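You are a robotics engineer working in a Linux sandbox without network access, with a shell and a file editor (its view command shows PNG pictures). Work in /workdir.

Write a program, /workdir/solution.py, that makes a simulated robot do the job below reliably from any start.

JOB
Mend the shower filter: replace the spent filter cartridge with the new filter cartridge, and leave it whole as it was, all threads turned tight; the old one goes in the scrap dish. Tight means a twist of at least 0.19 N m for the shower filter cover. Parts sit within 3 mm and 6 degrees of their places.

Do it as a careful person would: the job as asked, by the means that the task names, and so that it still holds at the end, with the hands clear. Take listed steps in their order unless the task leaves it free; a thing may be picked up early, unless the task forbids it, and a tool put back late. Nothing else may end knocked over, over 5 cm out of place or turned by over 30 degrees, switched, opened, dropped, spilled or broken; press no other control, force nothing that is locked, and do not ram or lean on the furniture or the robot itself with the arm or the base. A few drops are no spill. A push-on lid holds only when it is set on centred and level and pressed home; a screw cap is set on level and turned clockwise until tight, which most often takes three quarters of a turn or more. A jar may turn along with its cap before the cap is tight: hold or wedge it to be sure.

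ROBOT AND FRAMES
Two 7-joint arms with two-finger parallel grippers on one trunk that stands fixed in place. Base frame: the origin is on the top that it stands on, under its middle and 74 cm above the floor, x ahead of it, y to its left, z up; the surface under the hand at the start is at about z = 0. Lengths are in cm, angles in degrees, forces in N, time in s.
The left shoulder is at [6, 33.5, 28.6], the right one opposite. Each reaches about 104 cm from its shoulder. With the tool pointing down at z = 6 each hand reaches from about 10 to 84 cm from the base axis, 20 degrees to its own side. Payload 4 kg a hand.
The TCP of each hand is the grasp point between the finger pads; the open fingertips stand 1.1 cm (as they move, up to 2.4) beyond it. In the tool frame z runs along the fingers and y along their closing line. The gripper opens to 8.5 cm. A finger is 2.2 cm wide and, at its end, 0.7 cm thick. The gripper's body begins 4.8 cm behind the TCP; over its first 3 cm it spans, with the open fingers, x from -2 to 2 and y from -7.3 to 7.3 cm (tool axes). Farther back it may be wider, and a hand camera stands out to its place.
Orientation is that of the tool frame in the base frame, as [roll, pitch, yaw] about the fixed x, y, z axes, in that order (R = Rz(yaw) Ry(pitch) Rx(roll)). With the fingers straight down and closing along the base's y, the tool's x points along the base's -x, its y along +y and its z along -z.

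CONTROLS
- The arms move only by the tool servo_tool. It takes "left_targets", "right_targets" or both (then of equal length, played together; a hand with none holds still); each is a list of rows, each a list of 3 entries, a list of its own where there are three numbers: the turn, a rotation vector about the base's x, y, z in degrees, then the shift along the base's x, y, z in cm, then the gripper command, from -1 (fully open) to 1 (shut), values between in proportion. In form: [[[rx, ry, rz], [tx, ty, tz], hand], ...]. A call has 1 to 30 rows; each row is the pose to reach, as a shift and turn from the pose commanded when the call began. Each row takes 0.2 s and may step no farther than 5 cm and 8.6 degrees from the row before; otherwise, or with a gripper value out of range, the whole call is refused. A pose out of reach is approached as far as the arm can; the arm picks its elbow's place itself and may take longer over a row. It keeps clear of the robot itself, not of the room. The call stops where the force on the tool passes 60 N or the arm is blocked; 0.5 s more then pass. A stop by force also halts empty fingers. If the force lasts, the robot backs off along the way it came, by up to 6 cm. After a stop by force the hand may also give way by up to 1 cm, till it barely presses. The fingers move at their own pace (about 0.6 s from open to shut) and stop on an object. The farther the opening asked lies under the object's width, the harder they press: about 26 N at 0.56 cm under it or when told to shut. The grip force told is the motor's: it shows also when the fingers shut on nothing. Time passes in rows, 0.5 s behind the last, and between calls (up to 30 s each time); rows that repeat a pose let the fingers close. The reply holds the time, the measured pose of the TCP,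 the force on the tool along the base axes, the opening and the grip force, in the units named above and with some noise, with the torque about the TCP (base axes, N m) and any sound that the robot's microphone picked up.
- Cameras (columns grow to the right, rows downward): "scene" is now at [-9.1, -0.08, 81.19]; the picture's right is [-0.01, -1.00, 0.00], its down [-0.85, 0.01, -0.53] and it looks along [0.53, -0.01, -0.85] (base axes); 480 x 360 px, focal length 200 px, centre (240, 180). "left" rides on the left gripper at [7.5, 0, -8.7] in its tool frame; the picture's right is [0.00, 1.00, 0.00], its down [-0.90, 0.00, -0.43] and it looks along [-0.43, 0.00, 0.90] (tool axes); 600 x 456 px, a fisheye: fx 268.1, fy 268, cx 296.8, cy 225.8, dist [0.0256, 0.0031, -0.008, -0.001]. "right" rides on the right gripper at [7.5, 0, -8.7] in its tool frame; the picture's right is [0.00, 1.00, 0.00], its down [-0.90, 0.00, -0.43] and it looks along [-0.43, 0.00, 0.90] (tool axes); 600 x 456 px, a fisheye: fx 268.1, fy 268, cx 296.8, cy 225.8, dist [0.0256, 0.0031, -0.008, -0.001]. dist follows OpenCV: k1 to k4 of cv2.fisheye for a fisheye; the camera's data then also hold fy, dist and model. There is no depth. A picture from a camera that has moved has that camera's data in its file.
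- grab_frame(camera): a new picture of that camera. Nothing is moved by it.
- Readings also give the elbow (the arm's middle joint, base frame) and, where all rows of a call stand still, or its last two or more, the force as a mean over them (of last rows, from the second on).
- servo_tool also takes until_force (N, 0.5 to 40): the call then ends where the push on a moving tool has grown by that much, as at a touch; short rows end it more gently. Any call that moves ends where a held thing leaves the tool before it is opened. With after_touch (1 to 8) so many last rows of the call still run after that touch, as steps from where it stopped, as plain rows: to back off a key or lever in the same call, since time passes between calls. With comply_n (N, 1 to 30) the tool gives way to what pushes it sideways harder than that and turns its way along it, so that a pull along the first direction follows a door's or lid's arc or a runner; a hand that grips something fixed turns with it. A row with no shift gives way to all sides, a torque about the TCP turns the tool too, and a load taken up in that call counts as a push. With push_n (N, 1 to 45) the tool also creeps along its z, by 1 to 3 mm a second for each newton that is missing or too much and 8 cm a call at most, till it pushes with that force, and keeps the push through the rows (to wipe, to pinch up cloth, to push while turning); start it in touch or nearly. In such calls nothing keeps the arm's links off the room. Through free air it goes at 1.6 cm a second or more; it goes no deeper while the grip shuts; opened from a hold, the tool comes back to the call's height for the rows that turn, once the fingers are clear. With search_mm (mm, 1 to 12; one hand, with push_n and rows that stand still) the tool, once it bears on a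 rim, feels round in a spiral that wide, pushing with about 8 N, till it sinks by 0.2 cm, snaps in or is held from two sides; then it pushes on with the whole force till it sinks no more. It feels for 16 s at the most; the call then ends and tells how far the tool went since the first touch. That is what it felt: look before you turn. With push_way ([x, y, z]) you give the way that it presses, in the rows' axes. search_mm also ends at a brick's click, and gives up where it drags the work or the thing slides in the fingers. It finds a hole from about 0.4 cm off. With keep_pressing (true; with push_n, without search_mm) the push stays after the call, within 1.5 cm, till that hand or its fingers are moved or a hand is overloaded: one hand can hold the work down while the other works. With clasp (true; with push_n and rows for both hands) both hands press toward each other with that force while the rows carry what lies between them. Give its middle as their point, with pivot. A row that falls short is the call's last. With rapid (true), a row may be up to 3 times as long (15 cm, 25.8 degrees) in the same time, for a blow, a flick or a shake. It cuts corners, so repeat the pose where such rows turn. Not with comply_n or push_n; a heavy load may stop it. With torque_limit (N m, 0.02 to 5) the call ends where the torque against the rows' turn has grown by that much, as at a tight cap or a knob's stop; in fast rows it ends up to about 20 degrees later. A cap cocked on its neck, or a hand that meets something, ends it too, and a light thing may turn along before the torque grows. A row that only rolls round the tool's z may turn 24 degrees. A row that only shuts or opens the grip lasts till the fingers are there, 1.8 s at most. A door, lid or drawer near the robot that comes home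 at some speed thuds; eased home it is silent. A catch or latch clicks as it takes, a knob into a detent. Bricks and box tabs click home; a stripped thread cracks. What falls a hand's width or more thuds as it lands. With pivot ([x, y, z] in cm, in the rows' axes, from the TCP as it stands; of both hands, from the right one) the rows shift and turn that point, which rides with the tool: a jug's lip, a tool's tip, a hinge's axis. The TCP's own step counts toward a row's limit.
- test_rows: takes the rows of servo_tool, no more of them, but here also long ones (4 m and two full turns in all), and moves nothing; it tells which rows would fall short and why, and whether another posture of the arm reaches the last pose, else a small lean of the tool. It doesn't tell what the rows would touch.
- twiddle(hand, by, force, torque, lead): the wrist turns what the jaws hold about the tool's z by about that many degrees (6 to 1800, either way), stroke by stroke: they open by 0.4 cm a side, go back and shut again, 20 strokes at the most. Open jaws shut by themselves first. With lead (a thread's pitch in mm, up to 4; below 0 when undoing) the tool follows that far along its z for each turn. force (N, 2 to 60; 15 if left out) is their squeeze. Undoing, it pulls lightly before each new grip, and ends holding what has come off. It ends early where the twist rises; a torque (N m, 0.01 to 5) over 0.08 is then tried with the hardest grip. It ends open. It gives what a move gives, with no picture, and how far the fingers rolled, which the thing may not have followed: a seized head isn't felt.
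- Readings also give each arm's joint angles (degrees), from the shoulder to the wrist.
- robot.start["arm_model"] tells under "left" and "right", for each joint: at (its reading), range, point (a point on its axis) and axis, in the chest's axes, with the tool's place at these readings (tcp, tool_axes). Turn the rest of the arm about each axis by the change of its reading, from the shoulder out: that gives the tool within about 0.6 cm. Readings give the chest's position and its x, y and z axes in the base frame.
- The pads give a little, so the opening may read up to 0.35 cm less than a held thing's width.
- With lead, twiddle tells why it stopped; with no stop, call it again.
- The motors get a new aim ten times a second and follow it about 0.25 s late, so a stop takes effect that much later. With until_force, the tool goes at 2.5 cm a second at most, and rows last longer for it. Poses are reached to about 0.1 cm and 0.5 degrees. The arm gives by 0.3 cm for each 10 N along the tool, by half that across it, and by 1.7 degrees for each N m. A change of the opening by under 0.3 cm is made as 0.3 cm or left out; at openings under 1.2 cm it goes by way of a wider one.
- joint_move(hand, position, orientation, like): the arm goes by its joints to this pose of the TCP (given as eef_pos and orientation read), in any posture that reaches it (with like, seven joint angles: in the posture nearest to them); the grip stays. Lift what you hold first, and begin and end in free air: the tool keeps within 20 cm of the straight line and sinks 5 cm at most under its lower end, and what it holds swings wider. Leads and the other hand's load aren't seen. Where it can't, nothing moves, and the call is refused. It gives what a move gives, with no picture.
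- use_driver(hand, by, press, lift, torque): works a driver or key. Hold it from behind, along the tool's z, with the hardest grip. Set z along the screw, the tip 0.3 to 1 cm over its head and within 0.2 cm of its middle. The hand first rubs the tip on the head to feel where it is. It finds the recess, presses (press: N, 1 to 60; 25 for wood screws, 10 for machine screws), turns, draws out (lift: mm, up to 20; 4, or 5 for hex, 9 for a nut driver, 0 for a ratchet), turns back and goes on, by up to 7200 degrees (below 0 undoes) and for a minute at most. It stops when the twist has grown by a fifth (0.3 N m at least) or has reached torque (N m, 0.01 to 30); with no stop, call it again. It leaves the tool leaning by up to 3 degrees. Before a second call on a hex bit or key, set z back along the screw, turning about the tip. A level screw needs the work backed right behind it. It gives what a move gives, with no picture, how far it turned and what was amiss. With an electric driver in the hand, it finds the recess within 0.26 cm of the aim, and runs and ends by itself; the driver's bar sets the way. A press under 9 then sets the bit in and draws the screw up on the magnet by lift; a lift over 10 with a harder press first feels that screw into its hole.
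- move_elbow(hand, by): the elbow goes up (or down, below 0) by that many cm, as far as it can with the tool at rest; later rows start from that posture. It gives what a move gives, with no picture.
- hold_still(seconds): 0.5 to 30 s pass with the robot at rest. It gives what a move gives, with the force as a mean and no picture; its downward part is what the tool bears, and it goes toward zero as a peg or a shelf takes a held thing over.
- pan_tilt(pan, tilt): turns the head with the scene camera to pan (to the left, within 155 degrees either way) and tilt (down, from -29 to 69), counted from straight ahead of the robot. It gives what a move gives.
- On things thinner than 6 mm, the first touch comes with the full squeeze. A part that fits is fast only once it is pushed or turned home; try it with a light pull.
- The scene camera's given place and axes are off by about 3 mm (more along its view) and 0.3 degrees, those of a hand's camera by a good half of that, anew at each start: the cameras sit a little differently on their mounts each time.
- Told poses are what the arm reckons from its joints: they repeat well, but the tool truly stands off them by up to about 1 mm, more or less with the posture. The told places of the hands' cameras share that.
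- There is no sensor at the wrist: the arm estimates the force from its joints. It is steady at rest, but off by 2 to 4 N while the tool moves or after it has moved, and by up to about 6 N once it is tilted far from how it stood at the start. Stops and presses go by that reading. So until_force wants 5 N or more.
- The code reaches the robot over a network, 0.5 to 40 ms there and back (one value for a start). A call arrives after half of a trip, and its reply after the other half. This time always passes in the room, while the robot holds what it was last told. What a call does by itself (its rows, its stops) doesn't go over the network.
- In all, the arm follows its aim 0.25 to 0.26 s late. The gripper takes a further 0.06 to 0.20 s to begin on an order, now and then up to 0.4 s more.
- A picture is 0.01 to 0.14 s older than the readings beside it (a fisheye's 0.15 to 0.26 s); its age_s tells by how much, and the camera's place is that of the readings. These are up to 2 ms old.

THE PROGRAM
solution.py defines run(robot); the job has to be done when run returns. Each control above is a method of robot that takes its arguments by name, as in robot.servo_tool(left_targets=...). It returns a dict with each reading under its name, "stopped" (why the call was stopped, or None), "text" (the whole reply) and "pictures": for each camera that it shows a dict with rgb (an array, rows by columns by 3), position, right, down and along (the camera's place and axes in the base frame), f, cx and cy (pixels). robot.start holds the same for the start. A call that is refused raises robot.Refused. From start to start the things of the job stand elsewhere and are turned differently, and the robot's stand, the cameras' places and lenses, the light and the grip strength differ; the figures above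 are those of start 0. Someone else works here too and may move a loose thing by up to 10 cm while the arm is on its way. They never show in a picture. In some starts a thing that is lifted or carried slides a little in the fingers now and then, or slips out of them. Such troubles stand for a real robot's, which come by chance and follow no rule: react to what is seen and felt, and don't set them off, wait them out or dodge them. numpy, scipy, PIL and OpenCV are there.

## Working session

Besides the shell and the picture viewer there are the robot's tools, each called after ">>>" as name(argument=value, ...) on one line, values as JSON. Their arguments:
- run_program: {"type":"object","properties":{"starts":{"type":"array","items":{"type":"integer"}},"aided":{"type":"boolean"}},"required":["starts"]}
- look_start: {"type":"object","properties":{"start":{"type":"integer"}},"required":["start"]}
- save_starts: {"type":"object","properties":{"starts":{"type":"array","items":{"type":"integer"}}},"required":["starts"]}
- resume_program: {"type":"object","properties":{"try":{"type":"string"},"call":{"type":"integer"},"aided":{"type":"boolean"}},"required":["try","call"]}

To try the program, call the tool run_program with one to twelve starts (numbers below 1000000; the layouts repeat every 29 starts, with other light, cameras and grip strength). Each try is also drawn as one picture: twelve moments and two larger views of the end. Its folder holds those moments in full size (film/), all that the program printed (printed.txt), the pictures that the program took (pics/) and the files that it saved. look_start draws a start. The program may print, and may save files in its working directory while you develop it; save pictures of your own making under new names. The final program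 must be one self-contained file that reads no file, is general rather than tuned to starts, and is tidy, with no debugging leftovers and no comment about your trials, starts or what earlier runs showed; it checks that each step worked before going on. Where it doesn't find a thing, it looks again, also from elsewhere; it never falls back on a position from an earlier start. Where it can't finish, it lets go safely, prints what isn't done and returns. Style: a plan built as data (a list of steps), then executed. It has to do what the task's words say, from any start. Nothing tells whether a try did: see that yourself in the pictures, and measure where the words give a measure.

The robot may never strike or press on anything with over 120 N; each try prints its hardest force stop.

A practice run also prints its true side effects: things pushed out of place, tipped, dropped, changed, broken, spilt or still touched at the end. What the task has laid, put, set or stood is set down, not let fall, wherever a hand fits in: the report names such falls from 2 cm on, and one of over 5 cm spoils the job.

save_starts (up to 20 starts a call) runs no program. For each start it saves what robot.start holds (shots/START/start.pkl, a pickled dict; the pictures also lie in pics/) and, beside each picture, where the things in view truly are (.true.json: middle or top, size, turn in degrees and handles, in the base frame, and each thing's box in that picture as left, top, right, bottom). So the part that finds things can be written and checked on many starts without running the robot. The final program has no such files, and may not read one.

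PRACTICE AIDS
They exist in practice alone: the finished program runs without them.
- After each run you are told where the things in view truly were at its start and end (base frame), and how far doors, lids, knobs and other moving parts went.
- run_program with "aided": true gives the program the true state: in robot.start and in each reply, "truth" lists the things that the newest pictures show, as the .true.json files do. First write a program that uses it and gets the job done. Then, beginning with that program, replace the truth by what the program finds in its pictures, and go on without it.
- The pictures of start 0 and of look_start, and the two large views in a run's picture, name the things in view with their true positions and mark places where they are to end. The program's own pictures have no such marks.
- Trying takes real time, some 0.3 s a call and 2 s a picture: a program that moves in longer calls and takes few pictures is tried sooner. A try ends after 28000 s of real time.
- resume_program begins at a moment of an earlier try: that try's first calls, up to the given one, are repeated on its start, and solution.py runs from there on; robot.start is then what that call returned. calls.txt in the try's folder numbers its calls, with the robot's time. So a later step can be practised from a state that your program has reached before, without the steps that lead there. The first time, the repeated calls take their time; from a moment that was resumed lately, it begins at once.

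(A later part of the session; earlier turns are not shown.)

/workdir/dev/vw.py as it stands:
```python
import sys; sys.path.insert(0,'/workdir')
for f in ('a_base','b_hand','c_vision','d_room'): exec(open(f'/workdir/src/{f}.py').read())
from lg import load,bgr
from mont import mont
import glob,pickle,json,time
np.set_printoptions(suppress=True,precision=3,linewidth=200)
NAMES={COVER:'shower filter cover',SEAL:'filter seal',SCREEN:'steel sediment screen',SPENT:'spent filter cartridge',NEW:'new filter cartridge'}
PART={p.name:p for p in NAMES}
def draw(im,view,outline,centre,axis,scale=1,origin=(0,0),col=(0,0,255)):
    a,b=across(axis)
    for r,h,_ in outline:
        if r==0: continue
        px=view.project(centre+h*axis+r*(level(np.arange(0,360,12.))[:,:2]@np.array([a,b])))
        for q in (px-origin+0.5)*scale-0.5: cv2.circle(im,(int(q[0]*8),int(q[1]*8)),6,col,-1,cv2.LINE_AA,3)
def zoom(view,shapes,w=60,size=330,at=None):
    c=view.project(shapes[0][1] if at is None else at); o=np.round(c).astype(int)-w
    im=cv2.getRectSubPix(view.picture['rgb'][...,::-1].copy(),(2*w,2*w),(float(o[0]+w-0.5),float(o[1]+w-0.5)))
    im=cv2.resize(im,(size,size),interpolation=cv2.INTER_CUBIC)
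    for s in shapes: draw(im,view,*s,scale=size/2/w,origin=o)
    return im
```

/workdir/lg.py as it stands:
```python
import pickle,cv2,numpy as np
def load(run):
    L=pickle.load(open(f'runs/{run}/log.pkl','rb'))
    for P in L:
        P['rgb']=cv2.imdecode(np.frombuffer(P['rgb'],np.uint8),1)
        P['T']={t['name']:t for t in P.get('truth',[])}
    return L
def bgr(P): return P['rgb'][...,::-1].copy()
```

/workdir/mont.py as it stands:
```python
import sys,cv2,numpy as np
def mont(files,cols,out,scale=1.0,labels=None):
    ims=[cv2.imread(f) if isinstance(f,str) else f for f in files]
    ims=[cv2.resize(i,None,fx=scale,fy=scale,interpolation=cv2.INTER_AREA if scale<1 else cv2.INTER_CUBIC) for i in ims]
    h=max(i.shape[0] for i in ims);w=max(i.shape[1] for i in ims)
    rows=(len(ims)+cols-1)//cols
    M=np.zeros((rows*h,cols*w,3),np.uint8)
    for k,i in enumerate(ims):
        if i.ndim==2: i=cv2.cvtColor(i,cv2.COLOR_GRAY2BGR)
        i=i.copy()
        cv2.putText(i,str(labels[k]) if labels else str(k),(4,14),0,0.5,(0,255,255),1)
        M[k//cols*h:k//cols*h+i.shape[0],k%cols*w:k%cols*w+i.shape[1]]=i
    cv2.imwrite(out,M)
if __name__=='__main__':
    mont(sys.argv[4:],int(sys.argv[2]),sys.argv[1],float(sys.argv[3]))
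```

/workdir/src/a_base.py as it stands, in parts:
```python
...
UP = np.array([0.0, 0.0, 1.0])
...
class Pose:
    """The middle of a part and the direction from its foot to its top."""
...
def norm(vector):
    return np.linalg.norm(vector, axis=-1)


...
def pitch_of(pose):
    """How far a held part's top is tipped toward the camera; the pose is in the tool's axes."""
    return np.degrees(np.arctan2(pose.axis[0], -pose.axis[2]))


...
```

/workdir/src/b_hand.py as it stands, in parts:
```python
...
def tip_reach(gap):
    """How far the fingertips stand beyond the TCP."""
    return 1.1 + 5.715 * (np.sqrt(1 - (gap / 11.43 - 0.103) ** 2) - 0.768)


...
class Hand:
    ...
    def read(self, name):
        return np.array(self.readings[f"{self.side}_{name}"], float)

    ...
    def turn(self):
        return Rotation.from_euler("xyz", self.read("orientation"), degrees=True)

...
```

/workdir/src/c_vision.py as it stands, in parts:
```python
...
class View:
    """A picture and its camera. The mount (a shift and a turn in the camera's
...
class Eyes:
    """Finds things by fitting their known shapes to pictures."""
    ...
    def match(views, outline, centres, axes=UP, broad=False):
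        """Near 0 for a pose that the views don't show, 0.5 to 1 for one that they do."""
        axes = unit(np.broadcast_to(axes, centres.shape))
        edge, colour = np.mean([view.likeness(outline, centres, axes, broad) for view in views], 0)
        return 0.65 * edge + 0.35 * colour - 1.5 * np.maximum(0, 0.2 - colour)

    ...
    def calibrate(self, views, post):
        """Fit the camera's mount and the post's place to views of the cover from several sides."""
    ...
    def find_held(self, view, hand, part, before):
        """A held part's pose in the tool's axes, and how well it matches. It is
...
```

View /workdir/start0/pics/000_scene.png

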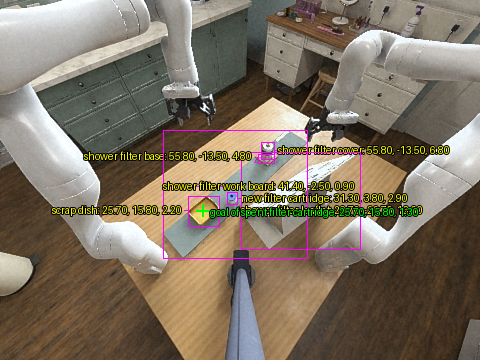

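```bash
cd /workdir && cat > dev/p10.py <<'EOF'
exec(open('/workdir/dev/vw.py').read())
# held parts
M=pickle.load(open('v/mounts.pkl','rb')); E=Eyes(None); R={}
print(list(M.items())[:2])
L=load('029_start9')
for i,P in enumerate(L): print(i,P['tag'],P['step'][:22],P['held'],P['tcp'].round(1),P['rpy'].round(),P['gap'],round(P['time']))
print(L[10]['T'])
EOF
python3 dev/p10.py
```

```text
[('029_start1', array([ 0.069, -0.01 , -0.069,  0.056, -0.127,  0.073])), ('029_start13', array([ 0.151, -0.196,  0.048,  0.016, -0.023, -0.048]))]
0 calibrate find the filter, the n None [ 53.  -14.6  24. ] [180.   0.  22.] 8.51 13
1 calibrate find the filter, the n None [ 49.3 -16.   15. ] [180.   0.  22.] 8.51 15
2 calibrate find the filter, the n None [ 55.8 -13.4  14.5] [180.   0.  22.] 8.51 16
3 calibrate find the filter, the n None [ 55.8 -13.5  14.5] [180.   0. 142.] 8.51 18
4 calibrate find the filter, the n None [ 55.8 -13.5  14.5] [180.   0. -98.] 8.51 23
5 find find the filter, the n None [40.7  1.2 22. ] [180.  -0. -76.] 8.51 25
6 unscrew unscrew the cover None [ 55.8 -13.5  14.5] [-180.   -0.  -98.] 8.51 27
7 unscrew unscrew the cover cover [ 61.5 -15.1  15.6] [180.   0. 164.] 5.74 77
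8 set_down put the cover aside None [ 65.7 -21.6  14.3] [-180.    0.  135.] 7.33 84
9 pull_off pull the seal off None [ 55.8 -13.5  14. ] [-180.    0. -100.] 4.85 92
10 pull_off pull the seal off None [ 55.8 -13.6  13.5] [-180.    0. -100.] 4.85 110
11 pull_off pull the seal off seal [ 55.8 -13.5  13.3] [-180.    0. -100.] 2.96 118
12 set_down put the seal aside None [47.2 -5.9  7.2] [-180.    0.  -90.] 4.48 134
13 pull_off take the screen off None [ 55.8 -13.5  14. ] [-180.   -0. -100.] 5.7 136
14 pull_off take the screen off None [ 55.8 -13.5  13.5] [-180.   -0. -100.] 5.7 152
15 pull_off take the screen off sediment screen [ 55.9 -13.5  13.3] [-180.   -0. -100.] 3.77 160
16 set_down put the screen aside None [40.9  0.6  7.1] [-180.   -0.  -90.] 5.37 178
17 pull_off pull the spent cartrid None [ 56.  -13.4  14. ] [ 180.   -0. -100.] 6.07 181
18 pull_off pull the spent cartrid None [ 55.9 -13.4  13.5] [ 180.   -0. -100.] 6.07 197
19 pull_off pull the spent cartrid spent cartridge [ 55.9 -13.5  14.5] [ 180.   -0. -100.] 4.11 216
20 discard lay the spent cartridg spent cartridge [22.7 21.1 11.7] [180.   0. -60.] 4.11 230
21 set_down lay the spent cartridg None [25.8 15.7 10.7] [180.   0. -60.] 5.74 237
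22 pick_up fit the new cartridge None [39.6 14.8  9.4] [166.  -4. -59.] 6.62 238
23 pick_up fit the new cartridge new cartridge [38.6 13.7  6.4] [166.  -4. -59.] 4.0 246
24 fit fit the new cartridge new cartridge [53.4 -9.1 14.5] [180.   0. -60.] 4.0 250
25 fit fit the new cartridge new cartridge [ 55.9 -13.5  14.2] [180.   0. -60.] 4.0 251
26 fit fit the new cartridge new cartridge [ 55.9 -13.5  12.8] [180.   0. -60.] 4.0 252
27 fit fit the new cartridge new cartridge [ 55.8 -13.5  11.8] [-180.   -0.  -60.] 4.0 256
28 fit fit the new cartridge None [ 55.9 -13.4  13.6] [-180.   -0.  -60.] 5.74 269
29 press_home fit the new cartridge None [ 55.9 -13.5  13.6] [-180.    0.  -60.] 2.04 278
30 pick_up put the screen back None [40.9  0.5  7.1] [180.   0. -60.] 6.14 280
31 pick_up put the screen back sediment screen [40.9  0.4  5.9] [180.   0. -60.] 3.77 285
32 fit put the screen back sediment screen [53.5 -9.3 13.5] [-180.    0.  -60.] 3.77 288
33 fit put the screen back sediment screen [ 55.9 -13.5  13.2] [-180.    0.  -60.] 3.77 290
34 fit put the screen back sediment screen [ 56.  -13.5  11.7] [-180.    0.  -60.] 3.77 291
35 fit put the screen back sediment screen [ 56.  -13.5   9.2] [-180.    0.  -60.] 3.77 293
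36 fit put the screen back None [ 55.9 -13.5  13.6] [-180.    0.  -60.] 5.37 296
37 press_home put the screen back None [ 55.8 -13.5  13.5] [-180.    0.  -60.] 1.96 302
38 pick_up put the seal back None [47.1 -5.9  7.2] [-180.   -0.  -60.] 5.44 304
39 pick_up put the seal back seal [47.3 -5.9  5.9] [-180.   -0.  -60.] 2.66 309
40 fit put the seal back seal [53.4 -9.2 13.5] [-180.   -0.  -60.] 2.66 311
41 fit put the seal back seal [ 55.9 -13.6  13.2] [-180.   -0.  -60.] 2.66 313
42 fit put the seal back seal [ 55.9 -13.5  11.8] [-180.   -0.  -60.] 2.66 314
43 fit put the seal back seal [ 55.9 -13.5  10.6] [180.  -0. -60.] 2.96 320
44 fit put the seal back None [ 55.9 -13.5  13.6] [180.   0. -60.] 4.48 325
45 press_home put the seal back None [ 55.8 -13.5  13.5] [180.   0. -60.] 2.0 333
46 pick_up set the cover on None [ 65.7 -21.6  14.1] [-180.   -0.  -60.] 8.25 335
47 pick_up set the cover on cover [ 65.8 -21.7   8. ] [-180.   -0.  -60.] 5.77 341
48 fit set the cover on cover [53.3 -9.3 15.5] [-180.    0.  -60.] 5.77 344
49 fit set the cover on cover [ 55.9 -13.4  15.3] [-180.   -0.  -60.] 5.77 346
50 fit set the cover on cover [ 55.9 -13.4  13.9] [-180.   -0.  -60.] 5.77 347
51 fit set the cover on cover [ 55.8 -13.5   7.9] [-180.    0.  -60.] 5.77 351
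52 tighten screw the cover tight None [ 55.9 -13.4  14.5] [-180.   -0. -121.] 8.47 402
53 withdraw take the hands away None [ 55.8 -13.5  26. ] [-180.   -0. -121.] 0.0 407
{'new filter cartridge': {'name': 'new filter cartridge', 'centre': [38.3, 13.4, 2.4], 'size': [4.2, 4.2, 4.0], 'yaw': 45.0, 'tilt': 14, 'foot_top_z': [0.0, 4.9]}, 'steel sediment screen': {'name': 'steel sediment screen', 'centre': [55.9, -13.5, 7.1], 'size': [3.8, 3.8, 0.9], 'yaw': 135.0, 'tilt': 0, 'foot_top_z': [6.7, 7.6]}, 'filter seal': {'name': 'filter seal', 'centre': [55.9, -13.5, 8.1], 'size': [3.0, 3.0, 0.9], 'yaw': 135.0, 'tilt': 0, 'foot_top_z': [7.6, 8.5]}, 'shower filter cover': {'name': 'shower filter cover', 'centre': [65.8, -21.7, 5.0], 'size': [5.8, 5.8, 8.2], 'yaw': 170.0, 'tilt': 0, 'foot_top_z': [0.9, 9.1]}, 'spent filter cartridge': {'name': 'spent filter cartridge', 'centre': [55.9, -13.5, 4.7], 'size': [4.2, 4.2, 4.0], 'yaw': 135.0, 'tilt': 0, 'foot_top_z': [2.7, 6.7]}, 'scrap': {'name': 'scrap', 'top': [25.7, 15.8, 1.3], 'size': [10.4, 8.4], 'yaw': 135.0}, 'shower filter base': {'name': 'shower filter base', 'centre': [55.9, -13.5, 4.8], 'size': [6.0, 6.0, 7.8], 'yaw': 135.0, 'tilt': 0, 'foot_top_z': [0.9, 8.7]}, 'shower filter work board': {'name': 'shower filter work board', 'centre': [41.4, -2.5, 0.9], 'size': [84.0, 14.0, 1.8], 'yaw': 135.0, 'tilt': 0, 'foot_top_z': [0.0, 1.8]}, 'shower filter leaflet': {'name': 'shower filter leaflet', 'centre': [25.3, -21.4, 13.3], 'size': [42.0, 19.3, 26.5], 'yaw': 136.0, 'tilt': 0, 'foot_top_z': [0.0, 26.5]}, 'scrap dish': {'name': 'scrap dish', 'centre': [25.7, 15.8, 2.2], 'size': [11.0, 9.0, 2.5], 'yaw': 135.0, 'tilt': 0, 'foot_top_z': [0.9, 3.4]}}
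```

```bash
cd /workdir && cat > dev/p10.py <<'EOF'
exec(open('/workdir/dev/vw.py').read())
# held parts
M=pickle.load(open('v/mounts.pkl','rb')); E=Eyes(None); R={}
class H: pass
ims=[]
runs=list(M)[int(sys.argv[1])::2]
for run in runs:
    L=load(run); C=[P for P in L if P['tag']=='calibrate']; E.mount=np.zeros(6)
    c0=np.array(C[0]['T']['shower filter base']['centre']); post=E.calibrate([View(P,E.mount) for P in C],c0); off=post-c0*[1,1,0]
    for i,P in enumerate(L):
        if not P['held']: continue
        part=PART[P['held']]; h=H(); h.position=P['tcp']; h.turn=Rotation.from_euler('xyz',P['rpy'],degrees=True)
        t=P['T'].get(NAMES[part])
        if t is None: print('not in truth',run,i); continue
        tr=h.turn.inv().apply(np.array(t['centre'])+off-h.position)
        before=Pose(np.array([0,0,part.bite+tip_reach(2*part.radius)-part.height/2]),-UP)
        v=View(P,E.mount); t0=time.time(); pose,s=E.find_held(v,h,part,before); dt=time.time()-t0
        e=pose.centre-tr
        R.setdefault(part.name,[]).append((abs(e[0]),abs(e[1]),abs(e[2]),s,dt))
        if abs(e[0])>0.17 or abs(e[2])>0.3 or s<0.4 or abs(pitch_of(pose))>3 or norm(tr-before.centre)>0.35:
            print(run,i,part.name,P['tag'],'true',(tr-before.centre).round(2),'tilt',t['tilt'],'seen',(pose.centre-before.centre).round(2),'pitch %.0f'%pitch_of(pose),'s %.2f %.2f'%E.debug[:2])
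for k,r in R.items():
    r=np.array(r); print(k,len(r),'ex',np.percentile(r[:,0],[50,90,100]),'ey',np.percentile(r[:,1],[50,90,100]),'ez',np.percentile(r[:,2],[50,90,100]),'s',np.percentile(r[:,3],[0,10,50]),'t',r[:,4].mean())
EOF
export OMP_NUM_THREADS=1 OPENBLAS_NUM_THREADS=1; (python3 dev/p10.py 0 > v/o0.txt 2>&1 &  python3 dev/p10.py 1 > v/o1.txt 2>&1; wait); cat v/o0.txt v/o1.txt | cut -c1-200
```

```text
029_start14 27 new cartridge fit true [ 0.15  0.09 -0.01] tilt 0 seen [0.32 0.   0.  ] pitch 0 s 0.71 0.75
029_start14 42 seal pick_up true [0.08 0.06 0.1 ] tilt 0 seen [-0.38 -0.    1.  ] pitch 15 s 0.50 0.61
029_start14 47 seal pick_up true [-0.06 -0.06  0.1 ] tilt 0 seen [-0.66 -0.    1.21] pitch 8 s 0.47 0.55
029_start14 48 seal fit true [-0.04 -0.04  0.06] tilt 0 seen [-0.69 -0.    1.16] pitch 8 s 0.46 0.52
029_start14 49 seal fit true [-0.03 -0.06  0.11] tilt 0 seen [-0.78 -0.    1.29] pitch 8 s 0.43 0.51
029_start14 50 seal fit true [-0.09 -0.07  0.06] tilt 0 seen [0.13 0.   0.  ] pitch 0 s 0.48 0.53
029_start14 51 seal fit true [-0.09 -0.08  0.07] tilt 0 seen [-0.4  -0.    0.71] pitch 4 s 0.53 0.58
029_start16 15 sediment screen pull_off true [-0.06  0.04  0.05] tilt 0 seen [0.42 0.   3.93] pitch 7 s 0.35 0.44
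029_start16 23 new cartridge pick_up true [-0.51  0.13  1.96] tilt 6 seen [-1.41 -0.    2.38] pitch 26 s 0.24 0.72
029_start16 24 new cartridge fit true [-0.5   0.15  1.99] tilt 9 seen [-1.42 -0.    2.46] pitch 26 s 0.29 0.83
029_start16 25 new cartridge fit true [-0.53  0.13  1.95] tilt 9 seen [-1.41 -0.    2.41] pitch 26 s 0.25 0.84
029_start16 26 new cartridge fit true [-0.54  0.12  1.97] tilt 9 seen [-1.39 -0.    2.4 ] pitch 26 s 0.27 0.83
029_start16 27 new cartridge fit true [-0.54  0.12  2.  ] tilt 9 seen [-1.42 -0.    2.43] pitch 26 s 0.24 0.83
029_start16 39 seal pick_up true [-0.09 -0.01  0.09] tilt 0 seen [-0.93 -0.    1.23] pitch 10 s 0.53 0.62
029_start16 44 seal pick_up true [ 0.02 -0.05  0.01] tilt 0 seen [-0.6  -0.    0.88] pitch 10 s 0.60 0.65
029_start16 46 seal fit true [-0.02 -0.04  0.04] tilt 0 seen [-0.61 -0.    0.91] pitch 12 s 0.55 0.63
029_start16 47 seal fit true [-0.02 -0.06  0.08] tilt 0 seen [-0.72 -0.    1.06] pitch 15 s 0.54 0.62
029_start20 14 seal pull_off true [ 0.11 -0.11  0.02] tilt 0 seen [-0.44 -0.    0.94] pitch 7 s 0.40 0.49
029_start20 18 sediment screen pull_off true [-0.12 -0.07  0.02] tilt 0 seen [-1.61 -0.    1.95] pitch 17 s 0.43 0.49
029_start20 23 spent cartridge discard true [ 0.02 -0.16  0.12] tilt 0 seen [-0.09 -0.    0.26] pitch 4 s 0.53 0.59
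029_start20 34 sediment screen pick_up true [ 0.05 -0.13  0.14] tilt 0 seen [0.25 0.   0.  ] pitch 0 s 0.44 0.48
029_start20 36 sediment screen fit true [ 0.12 -0.1   0.12] tilt 0 seen [-0.4  -0.    0.82] pitch 6 s 0.50 0.57
029_start20 42 seal pick_up true [ 0.05 -0.08  0.05] tilt 1 seen [-0.84 -0.    1.38] pitch 11 s 0.48 0.55
029_start20 43 seal fit true [ 0.12 -0.09  0.05] tilt 1 seen [-0.79 -0.    1.38] pitch 10 s 0.49 0.58
029_start20 44 seal fit true [ 0.07 -0.13  0.07] tilt 1 seen [-0.78 -0.    1.38] pitch 11 s 0.47 0.60
029_start20 45 seal fit true [ 0.06 -0.07  0.1 ] tilt 1 seen [-0.84 -0.    1.38] pitch 12 s 0.48 0.55
029_start24 38 sediment screen fit true [ 0.08 -0.13 -0.02] tilt 0 seen [ 0.61  0.   -0.49] pitch 3 s 0.52 0.57
029_start24 42 seal pick_up true [0.11 0.05 0.02] tilt 0 seen [-1.3 -0.   2.1] pitch 25 s 0.60 0.72
029_start24 43 seal fit true [0.06 0.11 0.06] tilt 0 seen [-0.75 -0.    1.52] pitch 10 s 0.53 0.67
029_start24 44 seal fit true [0.06 0.1  0.04] tilt 0 seen [-0.64 -0.    1.34] pitch 8 s 0.50 0.65
029_start24 45 seal fit true [0.08 0.11 0.08] tilt 0 seen [-1.3  -0.    2.13] pitch 30 s 0.51 0.65
029_start24 46 seal fit true [0.06 0.07 0.08] tilt 0 seen [-1.36 -0.    2.16] pitch 32 s 0.58 0.70
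029_start8 11 seal pull_off true [ 0.14 -0.14  0.01] tilt 0 seen [0.29 0.   0.  ] pitch 0 s 0.38 0.41
029_start8 15 sediment screen pull_off true [ 0.12 -0.14  0.08] tilt 0 seen [-1.23 -0.    2.07] pitch 7 s 0.38 0.44
029_start8 39 seal pick_up true [0.13 0.02 0.03] tilt 0 seen [-1.34 -0.    1.91] pitch 29 s 0.60 0.73
029_start8 40 seal fit true [0.14 0.02 0.1 ] tilt 0 seen [-1.37 -0.    2.08] pitch 26 s 0.58 0.70
029_start8 41 seal fit true [0.07 0.06 0.12] tilt 0 seen [-1.42 -0.    2.13] pitch 28 s 0.55 0.70
029_start8 42 seal fit true [ 0.15  0.06 -0.  ] tilt 0 seen [-1.36 -0.    2.04] pitch 31 s 0.57 0.73
029_start8 43 seal fit true [0.15 0.02 0.03] tilt 2 seen [-1.24 -0.    1.89] pitch 29 s 0.63 0.75
025_start5 33 sediment screen fit true [ 0.06 -0.07 -0.03] tilt 0 seen [-1.98 -0.    2.76] pitch 35 s 0.61 0.68
cover 27 ex [0.052 0.095 0.133] ey [0.081 0.128 0.164] ez [0.032 0.102 0.197] s [0.414 0.439 0.481] t 0.1034439139895969
new cartridge 33 ex [0.065 0.877 0.921] ey [0.084 0.13  0.151] ez [0.042 0.428 0.468] s [0.518 0.661 0.711] t 0.06784082904006496
seal 33 ex [0.693 1.459 1.508] ey [0.063 0.107 0.14 ] ez [1.114 2.034 2.085] s [0.38  0.515 0.618] t 0.05137555526964592
sediment screen 36 ex [0.063 0.525 2.041] ey [0.068 0.119 0.144] ez [0.066 1.318 3.883] s [0.436 0.475 0.617] t 0.05217006471421984
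spent cartridge 12 ex [0.08  0.118 0.143] ey [0.039 0.11  0.162] ez [0.06  0.136 0.233] s [0.494 0.517 0.586] t 0.0677291750907898
029_start15 11 seal pull_off true [ 0.06  0.04 -0.02] tilt 0 seen [-0.22 -0.    0.44] pitch 18 s 0.51 0.57
029_start15 39 seal pick_up true [-0.2   0.01  0.09] tilt 0 seen [-0.8  -0.    1.05] pitch 7 s 0.52 0.64
029_start15 40 seal fit true [-0.1  -0.03  0.14] tilt 0 seen [-0.75 -0.    1.05] pitch 7 s 0.53 0.67
029_start15 41 seal fit true [-0.11 -0.03  0.06] tilt 0 seen [-0.77 -0.    1.07] pitch 8 s 0.54 0.69
029_start15 42 seal fit true [-0.15  0.02  0.07] tilt 0 seen [-0.79 -0.    1.07] pitch 7 s 0.57 0.69
029_start2 39 seal pick_up true [-0.1   0.03 -0.02] tilt 0 seen [-1.79 -0.    2.09] pitch 30 s 0.52 0.64
029_start2 40 seal fit true [-0.18  0.1   0.05] tilt 0 seen [-0.94 -0.    1.19] pitch 7 s 0.47 0.56
029_start2 41 seal fit true [-0.21  0.07  0.03] tilt 0 seen [-0.99 -0.    1.27] pitch 9 s 0.47 0.58
029_start2 42 seal fit true [-0.15  0.01  0.04] tilt 0 seen [-0.99 -0.    1.19] pitch 8 s 0.50 0.60
029_start23 39 seal pick_up true [-0.11 -0.13  0.02] tilt 1 seen [-0.73 -0.    0.96] pitch 9 s 0.53 0.59
029_start23 40 seal fit true [-0.11 -0.06  0.06] tilt 1 seen [-0.84 -0.    1.1 ] pitch 10 s 0.53 0.59
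029_start23 41 seal fit true [-0.04 -0.12 -0.01] tilt 1 seen [-0.74 -0.    1.01] pitch 9 s 0.55 0.63
029_start23 42 seal fit true [-0.09 -0.05 -0.  ] tilt 1 seen [-1.72 -0.    2.06] pitch 30 s 0.54 0.62
029_start23 43 seal fit true [-0.14 -0.07  0.03] tilt 1 seen [-1.71 -0.    2.04] pitch 30 s 0.56 0.64
029_start4 7 cover unscrew true [0.08 0.04 0.08] tilt 1 seen [-0.17 -0.    0.54] pitch -1 s 0.38 0.45
029_start4 11 seal pull_off true [-0.01  0.09 -0.02] tilt 0 seen [-0.41 -0.    0.7 ] pitch 16 s 0.58 0.63
029_start4 15 sediment screen pull_off true [0.09 0.07 0.03] tilt 0 seen [-0.16 -0.    0.35] pitch 2 s 0.71 0.78
029_start4 31 sediment screen pick_up true [0.08 0.02 0.02] tilt 0 seen [-0.22 -0.    0.55] pitch 5 s 0.54 0.61
029_start4 33 sediment screen fit true [ 0.08  0.05 -0.04] tilt 0 seen [-0.24 -0.    0.55] pitch 6 s 0.46 0.53
029_start4 34 sediment screen fit true [0.14 0.08 0.03] tilt 0 seen [-0.24 -0.    0.57] pitch 5 s 0.49 0.55
029_start4 41 seal pick_up true [0.21 0.07 0.03] tilt 0 seen [-1.27 -0.    2.02] pitch 39 s 0.57 0.65
029_start4 42 seal fit true [0.19 0.   0.11] tilt 0 seen [-0.28 -0.    0.97] pitch 5 s 0.52 0.62
029_start4 43 seal fit true [0.18 0.01 0.04] tilt 0 seen [-0.41 -0.    1.08] pitch 8 s 0.56 0.66
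029_start4 44 seal fit true [0.21 0.06 0.09] tilt 0 seen [-0.38 -0.    1.05] pitch 7 s 0.54 0.63
029_start4 45 seal fit true [0.17 0.06 0.1 ] tilt 5 seen [-0.57 -0.    1.31] pitch 5 s 0.49 0.60
029_start9 7 cover unscrew true [0.31 0.03 0.06] tilt 4 seen [0.3  0.   0.04] pitch 3 s 0.48 0.60
029_start9 20 spent cartridge discard true [0.07 0.12 0.14] tilt 0 seen [-0.02 -0.    0.21] pitch 3 s 0.61 0.67
029_start9 35 sediment screen fit true [-0.07 -0.02 -0.01] tilt 0 seen [ 0.77  0.   -0.9 ] pitch -0 s 0.55 0.60
029_start9 39 seal pick_up true [-0.01  0.03  0.04] tilt 0 seen [-0.84 -0.    1.21] pitch 11 s 0.45 0.50
029_start9 40 seal fit true [-0.02  0.04  0.03] tilt 0 seen [-0.74 -0.    1.09] pitch 8 s 0.46 0.56
029_start9 41 seal fit true [-0.05  0.03  0.05] tilt 0 seen [-0.79 -0.    1.12] pitch 10 s 0.43 0.52
025_start6 15 sediment screen pull_off true [-0.05  0.04 -0.01] tilt 0 seen [ 0.19  0.   -0.41] pitch -5 s 0.42 0.47
025_start6 31 sediment screen pick_up true [-0.08 -0.11 -0.02] tilt 0 seen [-1.42 -0.    1.85] pitch 22 s 0.48 0.54
cover 21 ex [0.034 0.074 0.25 ] ey [0.083 0.122 0.14 ] ez [0.038 0.071 0.462] s [0.447 0.498 0.533] t 0.1030334404536656
seal 31 ex [0.635 1.48  1.69 ] ey [0.045 0.111 0.13 ] ez [1.004 1.99  2.116] s [0.493 0.54  0.617] t 0.054695621613533266
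sediment screen 36 ex [0.057 0.312 1.344] ey [0.047 0.076 0.115] ez [0.06  0.538 1.872] s [0.449 0.491 0.562] t 0.0512277881304423
spent cartridge 12 ex [0.084 0.155 0.164] ey [0.064 0.098 0.12 ] ez [0.057 0.11  0.168] s [0.559 0.589 0.674] t 0.0685955286026001
new cartridge 30 ex [0.022 0.091 0.097] ey [0.061 0.108 0.162] ez [0.029 0.063 0.102] s [0.603 0.613 0.68 ] t 0.0674045483271281
```

```bash
cd /workdir && cat > dev/p11.py <<'EOF'
exec(open('/workdir/dev/vw.py').read())
M=pickle.load(open('v/mounts.pkl','rb'))
ims=[];lab=[]
for run,i in [('029_start14',48),('029_start24',42),('029_start8',11),('029_start20',14),('029_start16',15),('029_start20',36),('029_start9',35),('029_start16',24),('029_start4',7),('029_start20',23),('029_start14',27),('029_start9',49)]:
    P=load(run)[i]; v=View(P,M[run]); part=PART[P['held']]; t=P['T'][NAMES[part]]
    ims.append(zoom(v,[(OUTLINES[part],np.array(t['centre']),UP)],w=70 if part.height<2 else 130,size=380)); lab.append(f'{run[4:]} {i} {part.name}')
mont(ims,4,'v/m.png',labels=lab)
EOF
python3 dev/p11.py
```

```text
(no output)
```

View /workdir/v/m.png

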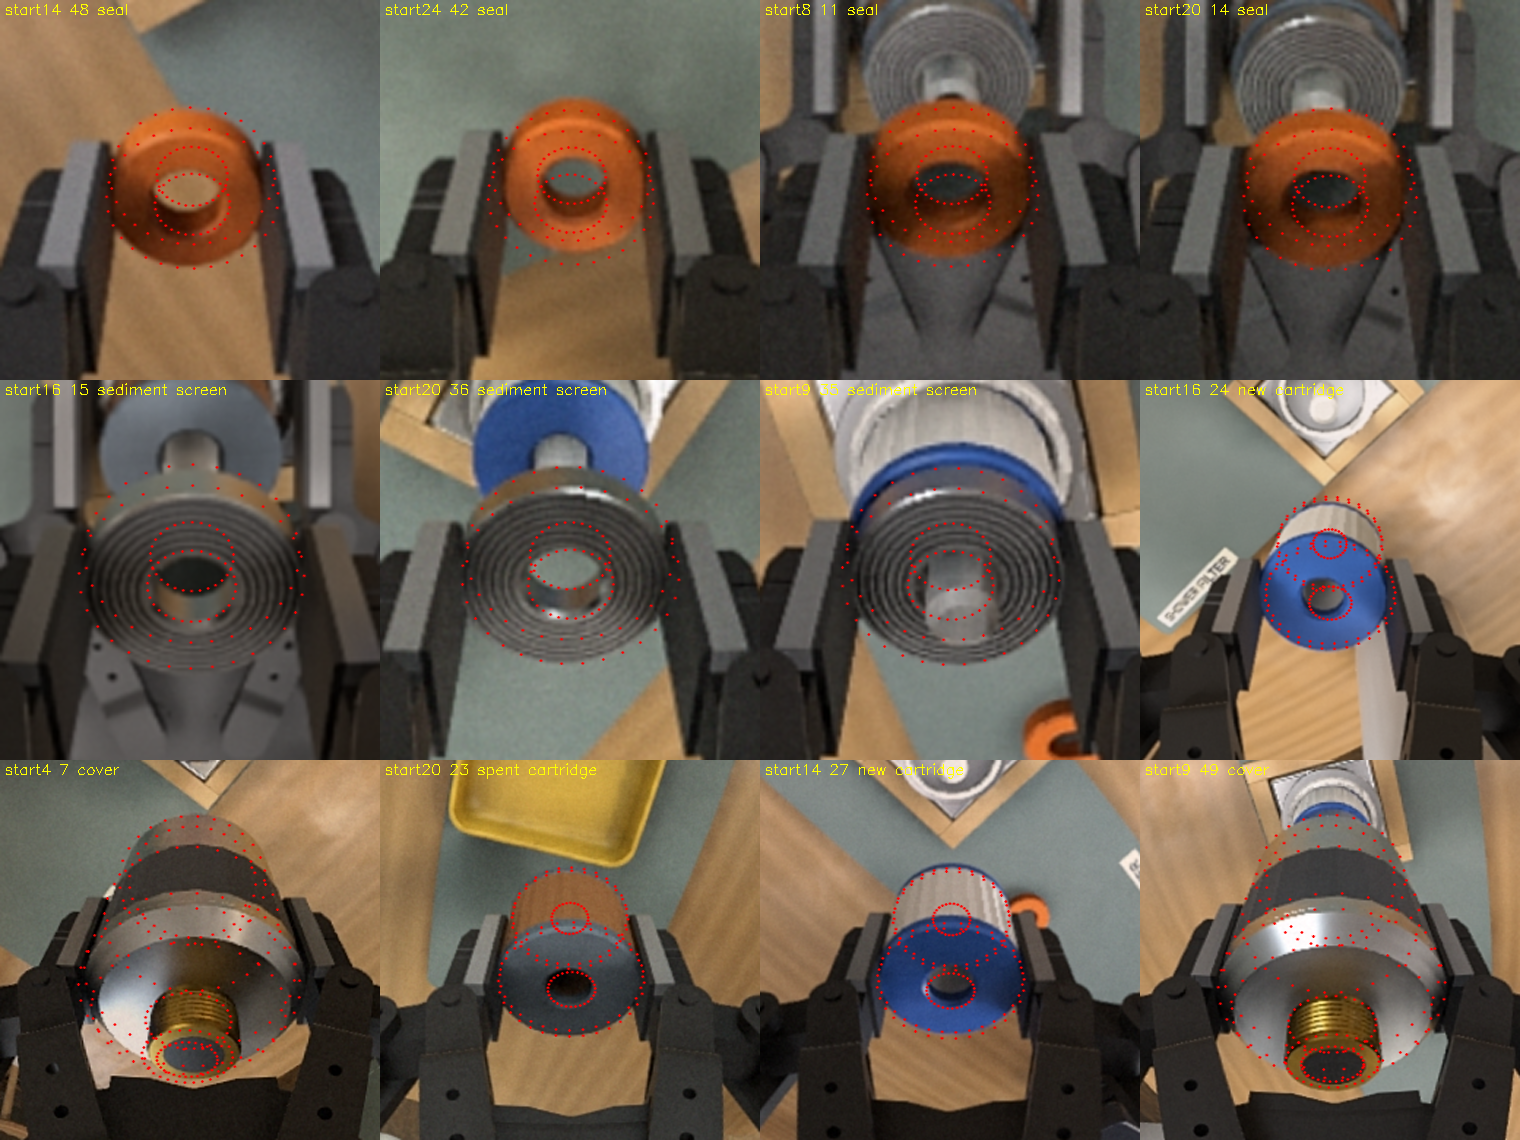

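```bash
cd /workdir && cat > dev/p12.py <<'EOF'
exec(open('/workdir/dev/vw.py').read())
M=pickle.load(open('v/mounts.pkl','rb')); E=Eyes(None)
ims=[];lab=[]
run='029_start16'; L=load(run)
for i in (23,24,27):
    P=L[i]; v=View(P,M[run]); part=PART[P['held']]; t=P['T'][NAMES[part]]; print(t,P['tcp'],P['rpy'])
    R=Rotation.from_euler('xyz',P['rpy'],degrees=True)
    tr=R.inv().apply(np.array(t['centre'])-P['tcp']); print(tr)
    for x,z,p in ((tr[0],tr[2],9),(tr[0],tr[2],18),(-1.41,2.42+1.3+tip_reach(4.2)-2,26)):
        c=P['tcp']+R.apply([x,0,z]); a=R.apply([np.sin(np.radians(p)),0,-np.cos(np.radians(p))])
        s=E.match([v],OUTLINES[part],c[None],a[None])[0]
        ims.append(zoom(v,[(OUTLINES[part],c,a)],w=80,size=380)); lab.append(f'{i} x{x:.2f} z{z:.2f} p{p} s{s:.2f}')
mont(ims,3,'v/m.png',labels=lab)
EOF
python3 dev/p12.py
```

```text
{'name': 'new filter cartridge', 'centre': [18.3, 12.0, 2.9], 'size': [4.2, 4.2, 4.0], 'yaw': -29.0, 'tilt': 6, 'foot_top_z': [0.6, 5.2]} [17.9  11.81  6.39] [-170.    -9.9  -45.8]
[-0.46   0.188  3.483]
{'name': 'new filter cartridge', 'centre': [21.3, 27.3, 13.0], 'size': [4.2, 4.2, 4.0], 'yaw': -30.0, 'tilt': 9, 'foot_top_z': [10.6, 15.4]} [21.76 27.12 16.51] [-179.8    0.1  -45.1]
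[-0.446  0.211  3.51 ]
{'name': 'new filter cartridge', 'centre': [24.9, 23.8, 10.4], 'size': [4.2, 4.2, 4.0], 'yaw': -30.0, 'tilt': 9, 'foot_top_z': [8.1, 12.8]} [25.35 23.57 13.92] [-179.6    0.   -45.2]
[-0.48   0.182  3.519]
```

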